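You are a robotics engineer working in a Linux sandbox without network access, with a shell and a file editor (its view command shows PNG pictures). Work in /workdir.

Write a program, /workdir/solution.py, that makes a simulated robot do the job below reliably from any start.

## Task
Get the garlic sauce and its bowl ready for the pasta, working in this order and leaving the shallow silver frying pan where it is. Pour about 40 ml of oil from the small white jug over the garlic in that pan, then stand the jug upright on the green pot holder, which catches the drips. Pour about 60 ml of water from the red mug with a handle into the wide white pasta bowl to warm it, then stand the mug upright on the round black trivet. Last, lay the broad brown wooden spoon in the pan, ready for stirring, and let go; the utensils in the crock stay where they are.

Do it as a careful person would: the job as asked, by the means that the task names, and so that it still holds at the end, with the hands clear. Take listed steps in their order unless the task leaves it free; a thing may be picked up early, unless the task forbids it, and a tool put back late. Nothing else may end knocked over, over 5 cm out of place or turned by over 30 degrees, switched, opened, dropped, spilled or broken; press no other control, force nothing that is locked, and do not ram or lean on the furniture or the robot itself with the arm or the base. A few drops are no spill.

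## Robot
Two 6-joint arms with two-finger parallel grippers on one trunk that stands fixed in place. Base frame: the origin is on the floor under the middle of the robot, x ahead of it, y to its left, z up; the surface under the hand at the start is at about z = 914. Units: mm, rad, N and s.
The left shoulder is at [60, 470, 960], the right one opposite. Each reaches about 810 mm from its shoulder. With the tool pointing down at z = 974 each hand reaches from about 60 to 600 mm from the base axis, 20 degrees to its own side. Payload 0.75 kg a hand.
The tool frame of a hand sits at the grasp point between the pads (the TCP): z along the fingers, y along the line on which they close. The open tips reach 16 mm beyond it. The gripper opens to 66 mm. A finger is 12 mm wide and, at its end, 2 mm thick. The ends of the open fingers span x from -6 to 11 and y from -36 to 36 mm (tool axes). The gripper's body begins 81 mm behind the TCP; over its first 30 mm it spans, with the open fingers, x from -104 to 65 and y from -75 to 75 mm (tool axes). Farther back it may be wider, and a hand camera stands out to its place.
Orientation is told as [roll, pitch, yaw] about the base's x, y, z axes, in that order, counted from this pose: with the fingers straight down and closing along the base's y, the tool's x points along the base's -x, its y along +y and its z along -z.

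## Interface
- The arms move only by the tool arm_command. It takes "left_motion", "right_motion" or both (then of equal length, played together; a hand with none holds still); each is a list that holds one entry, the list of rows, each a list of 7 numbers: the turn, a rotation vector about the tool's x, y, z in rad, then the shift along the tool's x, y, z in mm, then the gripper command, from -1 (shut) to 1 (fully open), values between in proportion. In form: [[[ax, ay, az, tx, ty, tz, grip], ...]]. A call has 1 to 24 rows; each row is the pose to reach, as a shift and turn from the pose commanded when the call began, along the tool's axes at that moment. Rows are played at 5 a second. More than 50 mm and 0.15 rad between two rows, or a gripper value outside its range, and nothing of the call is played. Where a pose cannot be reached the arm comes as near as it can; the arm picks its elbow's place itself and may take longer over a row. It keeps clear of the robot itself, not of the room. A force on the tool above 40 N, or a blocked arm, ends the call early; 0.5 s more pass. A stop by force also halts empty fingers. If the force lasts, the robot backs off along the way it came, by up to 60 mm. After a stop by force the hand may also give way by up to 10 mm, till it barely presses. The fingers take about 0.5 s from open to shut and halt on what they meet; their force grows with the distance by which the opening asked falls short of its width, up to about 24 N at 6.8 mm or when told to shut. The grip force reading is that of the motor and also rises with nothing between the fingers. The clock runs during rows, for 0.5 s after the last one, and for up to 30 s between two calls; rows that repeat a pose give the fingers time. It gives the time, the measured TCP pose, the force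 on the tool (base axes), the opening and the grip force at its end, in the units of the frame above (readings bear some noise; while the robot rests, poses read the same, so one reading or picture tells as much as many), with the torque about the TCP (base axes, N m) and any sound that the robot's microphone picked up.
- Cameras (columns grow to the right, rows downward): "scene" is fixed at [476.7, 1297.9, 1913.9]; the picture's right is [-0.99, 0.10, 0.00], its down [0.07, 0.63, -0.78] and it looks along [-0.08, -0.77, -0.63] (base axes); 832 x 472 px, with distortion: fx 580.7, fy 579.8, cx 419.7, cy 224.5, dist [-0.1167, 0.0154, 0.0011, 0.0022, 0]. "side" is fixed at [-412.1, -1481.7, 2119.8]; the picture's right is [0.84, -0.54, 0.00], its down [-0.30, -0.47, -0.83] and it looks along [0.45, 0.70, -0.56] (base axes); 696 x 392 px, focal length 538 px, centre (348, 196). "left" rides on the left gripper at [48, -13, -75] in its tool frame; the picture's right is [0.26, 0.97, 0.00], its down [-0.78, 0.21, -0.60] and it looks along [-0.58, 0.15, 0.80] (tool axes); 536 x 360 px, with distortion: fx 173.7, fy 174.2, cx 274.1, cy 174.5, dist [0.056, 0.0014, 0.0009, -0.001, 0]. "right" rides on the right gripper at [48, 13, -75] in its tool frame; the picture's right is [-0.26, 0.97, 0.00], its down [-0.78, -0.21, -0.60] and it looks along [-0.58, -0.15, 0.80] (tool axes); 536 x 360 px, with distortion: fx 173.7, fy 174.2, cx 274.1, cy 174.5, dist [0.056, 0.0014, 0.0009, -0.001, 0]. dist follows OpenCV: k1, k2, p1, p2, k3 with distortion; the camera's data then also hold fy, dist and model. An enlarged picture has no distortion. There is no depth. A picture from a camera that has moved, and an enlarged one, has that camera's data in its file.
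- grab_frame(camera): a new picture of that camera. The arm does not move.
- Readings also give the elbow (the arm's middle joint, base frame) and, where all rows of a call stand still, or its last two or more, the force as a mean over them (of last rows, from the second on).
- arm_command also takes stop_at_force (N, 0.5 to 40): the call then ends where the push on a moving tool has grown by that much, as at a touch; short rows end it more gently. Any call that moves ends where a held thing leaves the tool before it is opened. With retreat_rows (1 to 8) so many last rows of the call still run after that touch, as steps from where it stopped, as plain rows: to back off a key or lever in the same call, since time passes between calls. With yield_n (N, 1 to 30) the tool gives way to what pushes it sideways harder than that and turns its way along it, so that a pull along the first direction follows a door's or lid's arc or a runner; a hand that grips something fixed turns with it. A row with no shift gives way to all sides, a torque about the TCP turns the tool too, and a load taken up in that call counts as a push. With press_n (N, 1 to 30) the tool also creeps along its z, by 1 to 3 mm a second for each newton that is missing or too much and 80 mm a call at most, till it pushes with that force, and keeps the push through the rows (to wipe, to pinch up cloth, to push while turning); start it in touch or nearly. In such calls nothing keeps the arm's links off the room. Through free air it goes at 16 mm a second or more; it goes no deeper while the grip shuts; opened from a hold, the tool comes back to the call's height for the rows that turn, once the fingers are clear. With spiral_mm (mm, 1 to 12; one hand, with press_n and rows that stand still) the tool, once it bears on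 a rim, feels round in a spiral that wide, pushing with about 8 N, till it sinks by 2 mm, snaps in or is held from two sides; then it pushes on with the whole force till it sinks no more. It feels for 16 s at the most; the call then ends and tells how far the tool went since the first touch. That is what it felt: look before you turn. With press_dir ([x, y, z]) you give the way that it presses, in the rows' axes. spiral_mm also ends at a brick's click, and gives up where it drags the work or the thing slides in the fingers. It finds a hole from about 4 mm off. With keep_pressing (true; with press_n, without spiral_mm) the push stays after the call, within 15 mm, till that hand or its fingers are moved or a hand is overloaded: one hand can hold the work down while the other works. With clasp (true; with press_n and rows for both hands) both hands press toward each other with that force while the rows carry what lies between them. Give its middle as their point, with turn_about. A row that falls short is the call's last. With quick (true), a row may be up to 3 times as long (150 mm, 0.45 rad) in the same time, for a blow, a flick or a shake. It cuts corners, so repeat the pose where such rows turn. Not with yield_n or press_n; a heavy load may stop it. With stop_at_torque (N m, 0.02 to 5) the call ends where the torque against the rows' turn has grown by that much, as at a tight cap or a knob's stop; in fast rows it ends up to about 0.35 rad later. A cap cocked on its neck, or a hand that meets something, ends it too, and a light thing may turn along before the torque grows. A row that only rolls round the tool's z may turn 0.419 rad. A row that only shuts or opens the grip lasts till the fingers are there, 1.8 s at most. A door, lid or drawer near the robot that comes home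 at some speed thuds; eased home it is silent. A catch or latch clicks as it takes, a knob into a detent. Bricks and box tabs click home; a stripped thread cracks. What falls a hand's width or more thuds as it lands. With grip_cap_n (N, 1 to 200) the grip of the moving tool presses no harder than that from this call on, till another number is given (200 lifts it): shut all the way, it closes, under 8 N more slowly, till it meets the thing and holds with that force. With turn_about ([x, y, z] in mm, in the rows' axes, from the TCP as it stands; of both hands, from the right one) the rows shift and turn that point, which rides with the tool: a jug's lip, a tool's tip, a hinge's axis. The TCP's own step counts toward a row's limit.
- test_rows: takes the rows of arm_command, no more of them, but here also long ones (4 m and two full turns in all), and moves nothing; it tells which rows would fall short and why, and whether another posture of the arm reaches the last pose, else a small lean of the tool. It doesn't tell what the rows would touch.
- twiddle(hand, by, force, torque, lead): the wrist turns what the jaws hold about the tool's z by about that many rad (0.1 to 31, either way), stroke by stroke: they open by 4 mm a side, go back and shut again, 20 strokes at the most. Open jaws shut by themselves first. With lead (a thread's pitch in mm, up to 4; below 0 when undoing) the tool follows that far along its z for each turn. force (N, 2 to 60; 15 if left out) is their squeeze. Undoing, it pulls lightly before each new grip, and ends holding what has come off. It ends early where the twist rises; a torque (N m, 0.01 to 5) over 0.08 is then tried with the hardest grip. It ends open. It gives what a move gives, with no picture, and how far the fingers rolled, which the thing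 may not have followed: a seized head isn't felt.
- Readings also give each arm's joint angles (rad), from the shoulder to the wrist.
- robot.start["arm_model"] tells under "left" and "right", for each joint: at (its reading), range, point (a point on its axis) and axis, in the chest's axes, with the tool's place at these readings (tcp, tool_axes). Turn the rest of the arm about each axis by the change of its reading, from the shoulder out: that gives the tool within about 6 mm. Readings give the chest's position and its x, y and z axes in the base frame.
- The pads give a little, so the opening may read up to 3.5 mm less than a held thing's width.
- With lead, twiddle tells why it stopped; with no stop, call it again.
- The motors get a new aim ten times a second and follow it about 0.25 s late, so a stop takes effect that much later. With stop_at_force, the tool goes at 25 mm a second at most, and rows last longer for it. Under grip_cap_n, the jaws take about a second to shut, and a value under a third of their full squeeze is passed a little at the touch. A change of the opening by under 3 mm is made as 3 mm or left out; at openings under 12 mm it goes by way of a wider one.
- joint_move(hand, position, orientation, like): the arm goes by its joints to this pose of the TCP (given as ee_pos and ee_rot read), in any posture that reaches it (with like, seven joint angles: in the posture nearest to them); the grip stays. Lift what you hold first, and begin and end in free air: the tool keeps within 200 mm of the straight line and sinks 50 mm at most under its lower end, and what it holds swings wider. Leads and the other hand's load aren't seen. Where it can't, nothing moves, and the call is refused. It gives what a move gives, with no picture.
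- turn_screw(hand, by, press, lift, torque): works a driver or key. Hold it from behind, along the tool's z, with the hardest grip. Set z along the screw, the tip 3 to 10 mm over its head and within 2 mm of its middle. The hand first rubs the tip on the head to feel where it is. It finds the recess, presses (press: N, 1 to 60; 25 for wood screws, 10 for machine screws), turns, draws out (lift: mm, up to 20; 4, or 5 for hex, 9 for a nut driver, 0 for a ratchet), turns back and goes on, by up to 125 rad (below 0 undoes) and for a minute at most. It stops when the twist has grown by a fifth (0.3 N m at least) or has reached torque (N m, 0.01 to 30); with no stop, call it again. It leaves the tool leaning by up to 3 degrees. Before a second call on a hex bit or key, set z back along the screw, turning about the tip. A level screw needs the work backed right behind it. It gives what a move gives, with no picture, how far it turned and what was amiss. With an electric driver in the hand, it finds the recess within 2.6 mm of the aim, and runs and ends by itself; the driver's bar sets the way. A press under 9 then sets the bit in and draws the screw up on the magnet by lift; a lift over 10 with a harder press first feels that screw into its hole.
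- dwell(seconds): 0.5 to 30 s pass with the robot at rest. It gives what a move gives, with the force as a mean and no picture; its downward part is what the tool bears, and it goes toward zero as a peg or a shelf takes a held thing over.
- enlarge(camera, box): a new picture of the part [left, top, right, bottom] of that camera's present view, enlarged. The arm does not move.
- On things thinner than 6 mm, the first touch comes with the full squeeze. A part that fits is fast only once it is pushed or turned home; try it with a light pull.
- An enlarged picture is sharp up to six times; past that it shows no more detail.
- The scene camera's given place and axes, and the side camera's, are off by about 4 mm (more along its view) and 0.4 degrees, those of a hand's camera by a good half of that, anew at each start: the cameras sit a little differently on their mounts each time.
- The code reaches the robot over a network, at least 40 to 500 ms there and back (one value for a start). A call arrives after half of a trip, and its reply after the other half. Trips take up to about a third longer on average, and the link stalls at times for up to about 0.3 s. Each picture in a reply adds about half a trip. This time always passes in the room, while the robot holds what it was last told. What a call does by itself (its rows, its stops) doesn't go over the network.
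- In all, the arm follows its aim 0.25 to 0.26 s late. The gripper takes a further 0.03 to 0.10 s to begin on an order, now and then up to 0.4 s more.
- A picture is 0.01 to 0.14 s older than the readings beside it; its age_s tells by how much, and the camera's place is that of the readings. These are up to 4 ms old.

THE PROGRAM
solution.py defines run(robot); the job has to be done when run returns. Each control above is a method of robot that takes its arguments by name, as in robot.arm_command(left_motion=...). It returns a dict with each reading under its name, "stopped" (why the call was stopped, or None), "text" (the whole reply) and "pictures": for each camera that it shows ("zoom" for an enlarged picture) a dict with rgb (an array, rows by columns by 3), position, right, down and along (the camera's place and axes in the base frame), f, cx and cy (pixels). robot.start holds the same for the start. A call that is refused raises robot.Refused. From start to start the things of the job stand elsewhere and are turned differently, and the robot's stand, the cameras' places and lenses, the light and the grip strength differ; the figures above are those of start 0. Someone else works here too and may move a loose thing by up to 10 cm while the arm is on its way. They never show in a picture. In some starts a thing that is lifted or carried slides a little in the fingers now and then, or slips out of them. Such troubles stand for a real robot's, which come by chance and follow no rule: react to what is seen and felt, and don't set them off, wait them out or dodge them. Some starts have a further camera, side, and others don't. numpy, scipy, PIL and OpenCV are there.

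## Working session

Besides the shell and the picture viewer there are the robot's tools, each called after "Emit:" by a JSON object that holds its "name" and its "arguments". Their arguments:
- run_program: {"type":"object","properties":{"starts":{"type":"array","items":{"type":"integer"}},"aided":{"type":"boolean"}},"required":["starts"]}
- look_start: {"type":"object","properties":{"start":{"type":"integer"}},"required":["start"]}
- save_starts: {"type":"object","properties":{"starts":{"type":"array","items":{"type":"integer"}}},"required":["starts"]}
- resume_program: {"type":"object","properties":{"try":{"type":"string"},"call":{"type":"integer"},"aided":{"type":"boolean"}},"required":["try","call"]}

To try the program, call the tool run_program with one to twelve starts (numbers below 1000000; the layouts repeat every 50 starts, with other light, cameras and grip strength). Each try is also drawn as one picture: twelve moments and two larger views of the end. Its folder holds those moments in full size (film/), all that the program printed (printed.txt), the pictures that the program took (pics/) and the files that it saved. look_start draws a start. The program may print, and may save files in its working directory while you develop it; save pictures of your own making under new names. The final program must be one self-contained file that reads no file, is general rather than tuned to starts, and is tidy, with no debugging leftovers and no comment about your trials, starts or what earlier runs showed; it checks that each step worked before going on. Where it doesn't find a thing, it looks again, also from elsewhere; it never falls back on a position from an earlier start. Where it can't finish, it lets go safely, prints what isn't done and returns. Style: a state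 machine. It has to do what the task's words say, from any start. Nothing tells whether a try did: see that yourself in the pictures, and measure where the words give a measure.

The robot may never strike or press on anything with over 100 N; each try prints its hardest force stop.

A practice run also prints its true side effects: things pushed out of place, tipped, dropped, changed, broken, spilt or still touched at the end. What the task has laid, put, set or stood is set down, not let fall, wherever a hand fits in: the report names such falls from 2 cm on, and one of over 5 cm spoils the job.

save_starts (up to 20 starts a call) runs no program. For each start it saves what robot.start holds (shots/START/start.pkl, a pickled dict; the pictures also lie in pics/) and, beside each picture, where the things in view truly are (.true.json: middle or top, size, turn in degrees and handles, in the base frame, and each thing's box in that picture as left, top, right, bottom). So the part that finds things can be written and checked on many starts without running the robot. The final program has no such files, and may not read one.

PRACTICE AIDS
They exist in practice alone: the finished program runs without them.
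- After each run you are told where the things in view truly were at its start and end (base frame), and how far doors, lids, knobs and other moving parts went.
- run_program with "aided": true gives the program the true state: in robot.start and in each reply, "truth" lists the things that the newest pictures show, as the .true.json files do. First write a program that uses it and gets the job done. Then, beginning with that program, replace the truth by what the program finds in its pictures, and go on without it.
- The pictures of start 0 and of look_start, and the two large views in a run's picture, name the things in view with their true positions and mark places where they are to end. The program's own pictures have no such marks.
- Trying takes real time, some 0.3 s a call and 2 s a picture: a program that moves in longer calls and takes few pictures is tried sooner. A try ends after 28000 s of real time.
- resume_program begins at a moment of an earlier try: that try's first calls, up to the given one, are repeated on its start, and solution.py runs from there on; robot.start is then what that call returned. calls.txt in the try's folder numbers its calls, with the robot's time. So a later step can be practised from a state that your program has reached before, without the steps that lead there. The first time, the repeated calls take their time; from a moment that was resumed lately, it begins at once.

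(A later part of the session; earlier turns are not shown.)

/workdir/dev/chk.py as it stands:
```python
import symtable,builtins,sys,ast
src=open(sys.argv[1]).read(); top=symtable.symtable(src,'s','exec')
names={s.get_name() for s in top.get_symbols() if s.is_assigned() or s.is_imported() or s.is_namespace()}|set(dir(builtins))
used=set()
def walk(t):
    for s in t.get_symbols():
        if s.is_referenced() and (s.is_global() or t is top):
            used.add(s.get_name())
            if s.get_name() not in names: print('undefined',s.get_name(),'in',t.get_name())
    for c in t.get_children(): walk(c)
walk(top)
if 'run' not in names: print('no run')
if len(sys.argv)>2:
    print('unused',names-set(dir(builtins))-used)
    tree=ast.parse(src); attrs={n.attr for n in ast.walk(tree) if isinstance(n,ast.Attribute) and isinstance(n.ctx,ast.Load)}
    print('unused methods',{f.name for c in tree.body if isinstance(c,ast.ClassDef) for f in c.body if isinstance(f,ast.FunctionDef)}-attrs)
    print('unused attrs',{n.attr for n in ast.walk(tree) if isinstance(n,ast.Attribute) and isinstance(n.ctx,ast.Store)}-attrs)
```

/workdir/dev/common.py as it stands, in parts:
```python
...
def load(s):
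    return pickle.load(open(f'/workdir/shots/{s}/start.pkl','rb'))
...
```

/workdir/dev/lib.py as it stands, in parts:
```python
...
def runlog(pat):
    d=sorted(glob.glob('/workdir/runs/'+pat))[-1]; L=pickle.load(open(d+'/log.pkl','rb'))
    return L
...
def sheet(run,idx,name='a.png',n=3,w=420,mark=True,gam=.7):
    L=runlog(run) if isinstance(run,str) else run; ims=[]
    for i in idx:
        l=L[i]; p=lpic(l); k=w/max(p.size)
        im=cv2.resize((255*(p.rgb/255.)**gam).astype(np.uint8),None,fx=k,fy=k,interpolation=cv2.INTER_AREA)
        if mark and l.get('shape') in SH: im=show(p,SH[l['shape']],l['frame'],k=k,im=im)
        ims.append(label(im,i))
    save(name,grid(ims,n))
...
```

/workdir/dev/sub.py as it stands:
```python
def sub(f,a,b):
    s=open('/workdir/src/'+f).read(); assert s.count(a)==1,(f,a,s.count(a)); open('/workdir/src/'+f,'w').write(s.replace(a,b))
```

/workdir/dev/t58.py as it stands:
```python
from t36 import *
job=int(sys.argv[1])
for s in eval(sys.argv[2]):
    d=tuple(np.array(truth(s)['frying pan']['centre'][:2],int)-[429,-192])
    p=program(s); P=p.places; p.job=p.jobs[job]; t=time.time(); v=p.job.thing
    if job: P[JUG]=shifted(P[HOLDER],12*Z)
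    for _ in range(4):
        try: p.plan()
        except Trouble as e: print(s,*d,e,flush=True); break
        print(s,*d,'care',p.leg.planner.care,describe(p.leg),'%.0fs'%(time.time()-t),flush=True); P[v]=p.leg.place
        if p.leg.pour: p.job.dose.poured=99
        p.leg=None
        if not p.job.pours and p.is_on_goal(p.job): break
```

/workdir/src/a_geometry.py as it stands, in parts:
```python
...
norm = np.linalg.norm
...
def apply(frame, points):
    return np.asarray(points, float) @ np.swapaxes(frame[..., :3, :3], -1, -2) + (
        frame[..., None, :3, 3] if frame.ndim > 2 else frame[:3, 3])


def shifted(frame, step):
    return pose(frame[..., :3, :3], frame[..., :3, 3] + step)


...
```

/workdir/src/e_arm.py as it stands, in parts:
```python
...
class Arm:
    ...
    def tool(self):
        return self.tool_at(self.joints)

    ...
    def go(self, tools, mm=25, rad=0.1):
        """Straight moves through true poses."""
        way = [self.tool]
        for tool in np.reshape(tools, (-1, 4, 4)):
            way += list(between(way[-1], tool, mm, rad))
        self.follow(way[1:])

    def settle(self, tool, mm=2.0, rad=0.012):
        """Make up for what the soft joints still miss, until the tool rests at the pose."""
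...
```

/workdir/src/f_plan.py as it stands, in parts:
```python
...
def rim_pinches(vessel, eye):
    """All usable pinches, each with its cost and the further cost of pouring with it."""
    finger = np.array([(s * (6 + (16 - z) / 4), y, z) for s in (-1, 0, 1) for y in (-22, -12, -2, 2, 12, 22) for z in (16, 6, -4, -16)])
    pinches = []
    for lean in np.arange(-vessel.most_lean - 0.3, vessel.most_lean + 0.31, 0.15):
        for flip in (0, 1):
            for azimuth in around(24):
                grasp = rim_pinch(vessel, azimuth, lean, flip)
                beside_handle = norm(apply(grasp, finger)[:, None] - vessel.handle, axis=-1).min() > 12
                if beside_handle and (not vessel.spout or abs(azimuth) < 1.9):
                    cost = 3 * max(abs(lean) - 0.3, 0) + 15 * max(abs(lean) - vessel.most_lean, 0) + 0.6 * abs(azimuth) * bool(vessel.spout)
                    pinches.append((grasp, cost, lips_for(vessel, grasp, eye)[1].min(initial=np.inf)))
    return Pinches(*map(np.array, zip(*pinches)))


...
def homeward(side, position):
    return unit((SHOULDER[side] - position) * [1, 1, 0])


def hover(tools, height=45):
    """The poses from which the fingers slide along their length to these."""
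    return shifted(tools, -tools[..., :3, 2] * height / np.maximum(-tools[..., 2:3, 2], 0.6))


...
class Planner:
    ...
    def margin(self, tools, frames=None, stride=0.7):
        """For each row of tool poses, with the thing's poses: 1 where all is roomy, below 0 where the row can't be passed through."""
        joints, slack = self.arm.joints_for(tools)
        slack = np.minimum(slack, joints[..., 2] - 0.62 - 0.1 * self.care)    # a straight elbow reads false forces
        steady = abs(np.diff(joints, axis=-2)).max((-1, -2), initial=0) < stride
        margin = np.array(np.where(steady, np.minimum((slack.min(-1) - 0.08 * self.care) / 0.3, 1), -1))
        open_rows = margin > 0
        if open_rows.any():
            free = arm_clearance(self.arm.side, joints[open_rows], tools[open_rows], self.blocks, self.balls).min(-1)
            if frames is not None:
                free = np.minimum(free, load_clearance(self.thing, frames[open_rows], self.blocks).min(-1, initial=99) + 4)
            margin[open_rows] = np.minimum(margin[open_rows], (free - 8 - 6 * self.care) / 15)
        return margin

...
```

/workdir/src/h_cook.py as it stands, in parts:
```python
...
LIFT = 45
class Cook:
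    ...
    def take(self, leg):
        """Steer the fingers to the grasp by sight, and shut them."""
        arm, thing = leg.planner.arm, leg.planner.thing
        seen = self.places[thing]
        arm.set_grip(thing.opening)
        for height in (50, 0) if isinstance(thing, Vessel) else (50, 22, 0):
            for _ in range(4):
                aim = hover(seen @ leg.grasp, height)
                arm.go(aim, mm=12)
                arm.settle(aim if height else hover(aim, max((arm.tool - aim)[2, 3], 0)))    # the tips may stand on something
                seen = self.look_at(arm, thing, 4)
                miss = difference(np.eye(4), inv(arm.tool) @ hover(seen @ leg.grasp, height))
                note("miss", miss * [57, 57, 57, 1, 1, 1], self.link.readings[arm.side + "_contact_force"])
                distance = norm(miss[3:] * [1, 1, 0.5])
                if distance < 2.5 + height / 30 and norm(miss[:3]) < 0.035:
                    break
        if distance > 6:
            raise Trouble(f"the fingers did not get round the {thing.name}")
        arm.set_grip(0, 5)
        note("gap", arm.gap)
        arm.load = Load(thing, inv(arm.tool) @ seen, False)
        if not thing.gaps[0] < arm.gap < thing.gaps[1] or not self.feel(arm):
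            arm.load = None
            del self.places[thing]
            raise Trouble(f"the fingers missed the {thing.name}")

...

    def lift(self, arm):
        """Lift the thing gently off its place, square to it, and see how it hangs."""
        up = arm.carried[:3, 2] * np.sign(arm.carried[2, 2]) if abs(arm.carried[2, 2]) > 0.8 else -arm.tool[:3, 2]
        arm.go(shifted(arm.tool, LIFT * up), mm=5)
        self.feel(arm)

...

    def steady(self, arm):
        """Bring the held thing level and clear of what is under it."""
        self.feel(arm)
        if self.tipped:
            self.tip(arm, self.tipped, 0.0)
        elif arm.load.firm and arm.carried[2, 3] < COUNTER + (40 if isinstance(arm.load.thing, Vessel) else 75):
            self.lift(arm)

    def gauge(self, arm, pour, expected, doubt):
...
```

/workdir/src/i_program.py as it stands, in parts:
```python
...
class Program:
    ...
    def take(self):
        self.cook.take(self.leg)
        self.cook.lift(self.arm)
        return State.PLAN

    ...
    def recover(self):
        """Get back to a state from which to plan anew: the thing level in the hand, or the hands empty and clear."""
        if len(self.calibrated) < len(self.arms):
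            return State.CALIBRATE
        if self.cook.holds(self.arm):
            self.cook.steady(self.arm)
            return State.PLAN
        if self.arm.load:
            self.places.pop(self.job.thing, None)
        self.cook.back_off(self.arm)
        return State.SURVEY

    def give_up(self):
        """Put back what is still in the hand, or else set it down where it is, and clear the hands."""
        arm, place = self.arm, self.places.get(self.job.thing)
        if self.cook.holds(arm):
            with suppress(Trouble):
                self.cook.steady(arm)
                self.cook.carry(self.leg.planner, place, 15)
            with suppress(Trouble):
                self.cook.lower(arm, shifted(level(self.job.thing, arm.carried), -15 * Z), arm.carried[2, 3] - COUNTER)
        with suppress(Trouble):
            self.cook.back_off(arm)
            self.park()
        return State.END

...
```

View /workdir/viz/a.png

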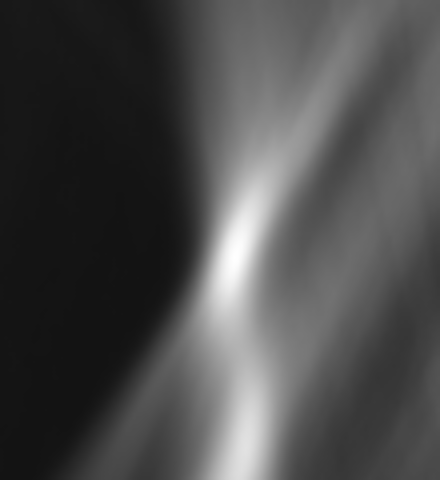

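```bash
cd /workdir/dev; python3 - <<'E'
from lib import *
R=[]
for f in sorted(glob.glob('/workdir/runs/0[2-4]*/moves.pkl')):
    for m in pickle.load(open(f,'rb')):
        if m['control']!='arm_command': continue
        s='left' if 'left_motion' in m['args'] else 'right'; r=m['read']; st=r.get('stopped') or ''
        R.append((r[s+'_joint angles'][3],norm(r[s+'_contact_force']),'force' in st))
        if 'force' in st: print(f[14:25],s,r[s+'_joint angles'][3],r[s+'_contact_force'],m['load'][s] and m['load'][s][0])
R=np.array(R)
for a,b in zip([.5,.7,.75,.8,.85,.9,1,1.2],[.7,.75,.8,.85,.9,1,1.2,3]):
    k=(R[:,0]>=a)&(R[:,0]<b); print(a,k.sum(),np.percentile(R[k,1],[50,90,100]) if k.any() else '',R[k,2].sum())
L=runlog('044*'); sheet(L,[81,89,114,116],n=4,w=380)
E
```

```text
021_start12 left 0.688 [-21.1, 22.4, -13.6] jug
021_start15 left 0.792 [-13.8, 21.3, -9.9] jug
037_start3/ right 1.63 [6.3, 1.2, 5.2] None
037_start3/ right 1.651 [8.8, 0.7, 4.2] None
037_start3/ right 1.691 [7.0, 0.2, 4.1] None
037_start3/ right 1.553 [9.8, 1.3, 7.6] None
037_start3/ right 1.564 [10.1, 1.5, 7.6] None
039_start3/ left 0.785 [-5.0, 9.7, -2.2] jug
044_start2/ left 0.654 [-29.5, 16.3, -11.0] mug
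044_start2/ left 0.665 [-30.5, 17.3, -9.6] mug
0.5 24 [28.93 36.08 38.68] 3.0
0.7 15 [31.65 35.23 37.19] 0.0
0.75 20 [25.89 31.64 34.79] 2.0
0.8 15 [22.79 33.61 34.89] 0.0
0.85 28 [21.39 30.39 33.91] 0.0
0.9 56 [25.96 29.73 32.63] 0.0
1 306 [19.7  27.14 30.99] 0.0
1.2 1196 [11.1  21.45 39.39] 5.0
```

View /workdir/viz/a.png

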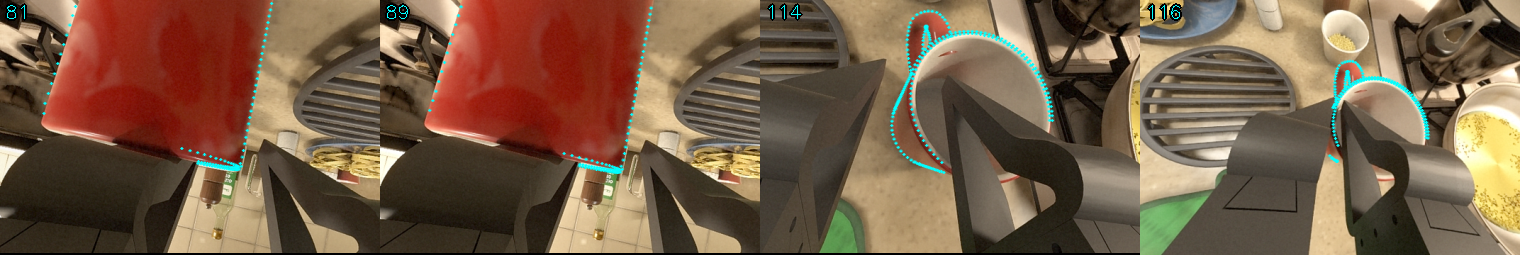

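```bash
cd /workdir/dev; export OMP_NUM_THREADS=1; python3 - <<'E'
from sub import sub
sub('f_plan.py','np.arange(-vessel.most_lean - 0.3, vessel.most_lean + 0.31, 0.15)','np.arange(-vessel.most_lean - 0.45, vessel.most_lean + 0.46, 0.15)')
sub('f_plan.py','''                if beside_handle and (''','''                seen_from_above = apply(grasp, eye)[2] > vessel.height + 24
                if beside_handle and seen_from_above and (''')
sub('f_plan.py','joints[..., 2] - 0.62 - 0.1 * self.care)','joints[..., 2] - 0.75 - 0.02 * self.care)')
sub('h_cook.py','''                arm.settle(aim if height else hover(aim, max((arm.tool - aim)[2, 3], 0)))    # the tips may stand on something
''','''                may_touch = isinstance(thing, Utensil) and not height    # the tips may stand on what it lies on
                arm.settle(hover(aim, max((arm.tool - aim)[2, 3], 0) * may_touch))
''')
sub('h_cook.py','''    def lift(self, arm):
        """Lift the thing gently off its place, square to it, and see how it hangs."""
''','''    def lift(self, planner):
        """Lift the thing gently, square to it and toward the shoulder if the arm is stretched, and see how it hangs."""
        arm, pulls = planner.arm, np.array([0, 15, 30, 50])
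''')
sub('h_cook.py','''        arm.go(shifted(arm.tool, LIFT * up), mm=5)
''','''        ends = shifted(arm.tool, LIFT * up + np.outer(pulls, homeward(arm.side, arm.tool[:3, 3])))[:, None]
        margins = planner.margin(ends, ends @ arm.load.in_tool if isinstance(planner.thing, Vessel) else None)
        arm.go(ends[np.argmax(np.minimum(margins, 0.3) - pulls / 1000)], mm=5)
''')
sub('h_cook.py','''    def steady(self, arm):
        """Bring the held thing level and clear of what is under it."""
''','''    def steady(self, planner):
        """Bring the held thing level and clear of what is under it."""
        arm = planner.arm
''')
sub('h_cook.py','            self.lift(arm)\n','            self.lift(planner)\n')
sub('i_program.py','self.cook.lift(self.arm)','self.cook.lift(self.leg.planner)')
sub('i_program.py','self.cook.steady(self.arm)','self.cook.steady(self.leg.planner)')
sub('i_program.py','self.cook.steady(arm)','self.cook.steady(self.leg.planner)')
E
(python3 t58.py 0 "range(40)" > o52a.txt &  python3 t58.py 1 "range(40)" > o52b.txt; wait); for f in o52a.txt o52b.txt; do cat $f | awk '{printf "%s:c%s %s%s/%s%s; ",$1,$5,($6=="right"?"R":""),$8,$10,($4=="no"?"NONE":($13=="lip"?"":"-"))}'; echo; done
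```

```text
0:c1 53/0.17; 1:c1 -54/0.31; 2:c1 51/0.45-; 2:c1 R-51/0.31; 2:c1 -51/0.31-; 3:c1 53/0.17; 4:c1 38/0.17; 5:c1 -68/0.10; 6:c1 -68/0.10; 7:c1 38/0.17; 8:c1 -54/0.31; 9:c1 51/0.31; 10:c1 53/0.17; 11:c1 51/0.31; 12:c1 -52/0.17; 13:c1 51/0.31; 14:c1 66/0.31; 15:c1 53/0.17; 16:c1 -68/0.17; 17:c1 -54/0.31; 18:c1 -68/0.10; 19:c1 53/0.17; 20:c1 -54/0.31; 21:c1 53/0.17; 22:c1 51/0.31; 23:c1 53/0.17; 24:c1 -54/0.31-; 24:c1 R-38/0.17; 24:c1 51/0.31-; 25:c1 51/0.31-; 25:c1 R-38/0.17; 25:c1 38/0.17-; 26:c1 53/0.17; 27:c1 38/0.17; 28:c1 -68/0.10; 29:c1 51/0.31; 30:c1 51/0.31-; 30:c1 R-51/0.31; 30:c1 51/0.31-; 31:c1 51/0.31; 32:c1 51/0.31; 33:c1 53/0.17; 34:c1 53/0.17; 35:c1 51/0.31; 36:c1 -68/0.10; 37:c1 -54/0.31; 38:c1 -68/0.10; 39:c0.5 53/0.17; 
0:c1 79/0.45; 1:c1 -55/0.30; 2:c-0.5 77/1.05-; 2:c1 115/0.30; 2:c1 177/0.90-; 3:c1 71/0.45; 4:c1 109/0.45; 5:c1 124/0.45; 6:c1 -56/0.45; 7:c1 -101/0.45; 8:c1 -71/0.60; 9:c1 110/0.30; 10:c1 -65/0.30; 11:c1 -86/0.60; 12:c1 86/0.60; 13:c1 -65/0.30; 14:c1 79/0.45; 15:c1 -71/0.45; 16:c1 -95/0.30; 17:c1 110/0.30; 18:c1 41/0.60; 19:c1 -124/0.45; 20:c1 -94/0.45; 21:c1 -94/0.60; 22:c1 94/0.45; 23:c1 56/0.60; 24:c1 R-63/0.90-; 24:c1 79/0.60; 25:c1 94/0.60; 26:c1 -116/0.45; 27:c1 124/0.60; 28:c1 109/0.45; 29:c1 94/0.60; 30:c0 -178/1.05-; 30:c0 -94/0.60; 31:c1 115/0.30; 32:c1 -56/0.60; 33:c1 109/0.45; 34:c1 -86/0.75-; 34:c1 101/0.60; 35:c1 -100/0.30; 36:c1 -94/0.45; 37:c1 124/0.45; 38:c1 71/0.60; 39:c1 -64/0.60; 
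```

```bash
cd /workdir; wc src/*; cat dev/mk.sh; cat dev/hook.py; cat dev/none.py; cat dev/ss.sh dev/nn.sh
```

```text
  169   860  6373 src/a_geometry.py
  210  1342 11095 src/b_pictures.py
  217  1550 12649 src/c_shapes.py
  180  1159  9493 src/d_search.py
  226  1216 11380 src/e_arm.py
  283  2395 17551 src/f_plan.py
  117   744  6621 src/g_kitchen.py
  247  1473 13145 src/h_cook.py
  259  1181 11272 src/i_program.py
 1908 11920 99579 total
#!/bin/sh
cd /workdir; cat src/[a-y]_*.py dev/hook.py dev/$1 > solution.py; python3 dev/chk.py solution.py

# ---- development hook
import pickle as _pk, time as _time
np.set_printoptions(precision=2,suppress=True,linewidth=170)
LOG=[]; STATE={'tag':'','truth':None,'arms':{}}
_pic0=Link.picture; _move0=Link.move
def _pic(self,camera,box=None):
    reply = self.robot.grab_frame(camera=camera) if box is None else self.robot.enlarge(camera=camera, box=box)
    d=dict(reply["pictures"][camera if box is None else "zoom"]); p=Picture(d)
    d['rgb']=cv2.imencode('.png',d['rgb'])[1]
    LOG.append(dict(tag=STATE['tag'],camera=camera,zoom=box is not None,pic=d,truth=reply.get('truth'),read={k:v for k,v in self.readings.items() if k not in('pictures','truth','text')},errors={s:a.errors.copy() for s,a in STATE['arms'].items()},mount={s:a.mount for s,a in STATE['arms'].items()}))
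    p.index=len(LOG)-1
    return p
Link.picture=_pic
_init0=Arm.__init__
def _init(self,link,side): _init0(self,link,side); STATE['arms'][side]=self
Arm.__init__=_init
def dump(): _pk.dump(LOG,open('log.pkl','wb'))
def truth_of(link): 
    return {t['name']:t for t in link.robot.dwell(seconds=.5)['truth']}
def axis_of(t,off):
    a=np.radians(t['yaw']); return pose(spin(Z,a),[*(np.array(t['centre'][:2])-off*np.array([np.cos(a),np.sin(a)])),t['foot_top_z'][0]])

NOTES=[]
_NF=open('notes.txt','w',buffering=1)
def note(*a,picture=None,shape=None,frame=None,**kw):
    print('%3d %4.0f'%(len(MOVES),_time.process_time()),*[np.round(x,3) if isinstance(x,float) else x for x in a],'' if picture is None else '#%d'%picture.index,file=_NF)
    if picture is not None: LOG[picture.index].update(pose=picture.pose.copy(),shape=getattr(shape,'name',None),frame=frame,note=a[0],**kw)
MOVES=[]
def _move(self,control,**arguments):
    r=_move0(self,control,**arguments)
    MOVES.append(dict(control=control,args=arguments,tag=STATE['tag'],npic=len(LOG),read={k:v for k,v in self.readings.items() if k not in('pictures','truth','text')},truth=self.readings.get('truth'),load={s:a.load and (a.load[0].name,a.load[1]) for s,a in STATE['arms'].items()},before={s:a.command for s,a in STATE['arms'].items()}))
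    return r
Link.move=_move
def dump(): _pk.dump(LOG,open('log.pkl','wb')); _pk.dump(MOVES,open('moves.pkl','wb'))
def describe(p):
    if p is None: return None
    G=p.grasp; v=p.planner.thing; txt='%5s '%p.planner.arm.side
    if v is SPOON: return txt+'axis %s cam %.0f place %s yaw %.0f'%(G[:3,2],apply(G,p.planner.arm.mount[:3,3])[0],p.place[:3,3],np.degrees(bearing(p.place[:3,0])))
    txt+='az %4.0f lean %.2f sight %.1f'%(np.degrees(bearing(G[:3,3])),np.arccos(-G[2,2]),lips_for(v,G,p.planner.arm.mount[:3,3])[1].min(initial=9))
    if p.pour: txt+=' lip %4.0f head %4.0f spot %s rise %.0f pull %3.0f'%(np.degrees(wrap(p.pour.lip-bearing(G[:3,3]))),np.degrees(p.pour.heading),p.pour.spot.round(),p.pour.rise,norm(p.pour.pull))
    return txt+' place %s'%p.place[:3,3].round()
run2=run
def run(robot):
    try: run2(robot)
    except Exception:
        import traceback; traceback.print_exc(limit=-2,file=__import__('sys').stdout)
    dump()

#!/bin/sh
# very short summary of runs
for d in /workdir/runs/$1*; do echo "== $d $(tail -1 $d/calls.txt | cut -d' ' -f2)s"; grep -e DOSE $d/notes.txt | cut -c15- | sed 's/  */ /g' | awk '{$NF=sprintf("%.0f",$NF); $(NF-1)=sprintf("%.0f",$(NF-1)); printf "%s; ",$0}'; echo; cut -c1-150 $d/printed.txt | head -${2:-8}; done
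#!/bin/sh
# condensed notes of a run
for d in /workdir/runs/$1*; do echo "== $d"; grep -v -e ' dish ' -e 'examine [jm]' -e 'plan .* inf None' -e ' gauge ' -e ' lie ' -e 'moved?' -e fingertips $d/notes.txt | cut -c1-4,10-${2:-150} | awk '/^ *[0-9]+ (miss|lower)/{m=$0;next} /look [a-z]+ support/{l=$0;if(!t)print;next} /STATE TAKE/{t=1;next} /STATE (PLAN|APPROACH|SURVEY|CALIB|CARRY|PLACE|POUR|GAUGE)/{next} {if(m&&!/look/){if(t)print l; print m};m="";t=0;print}' ; done
```

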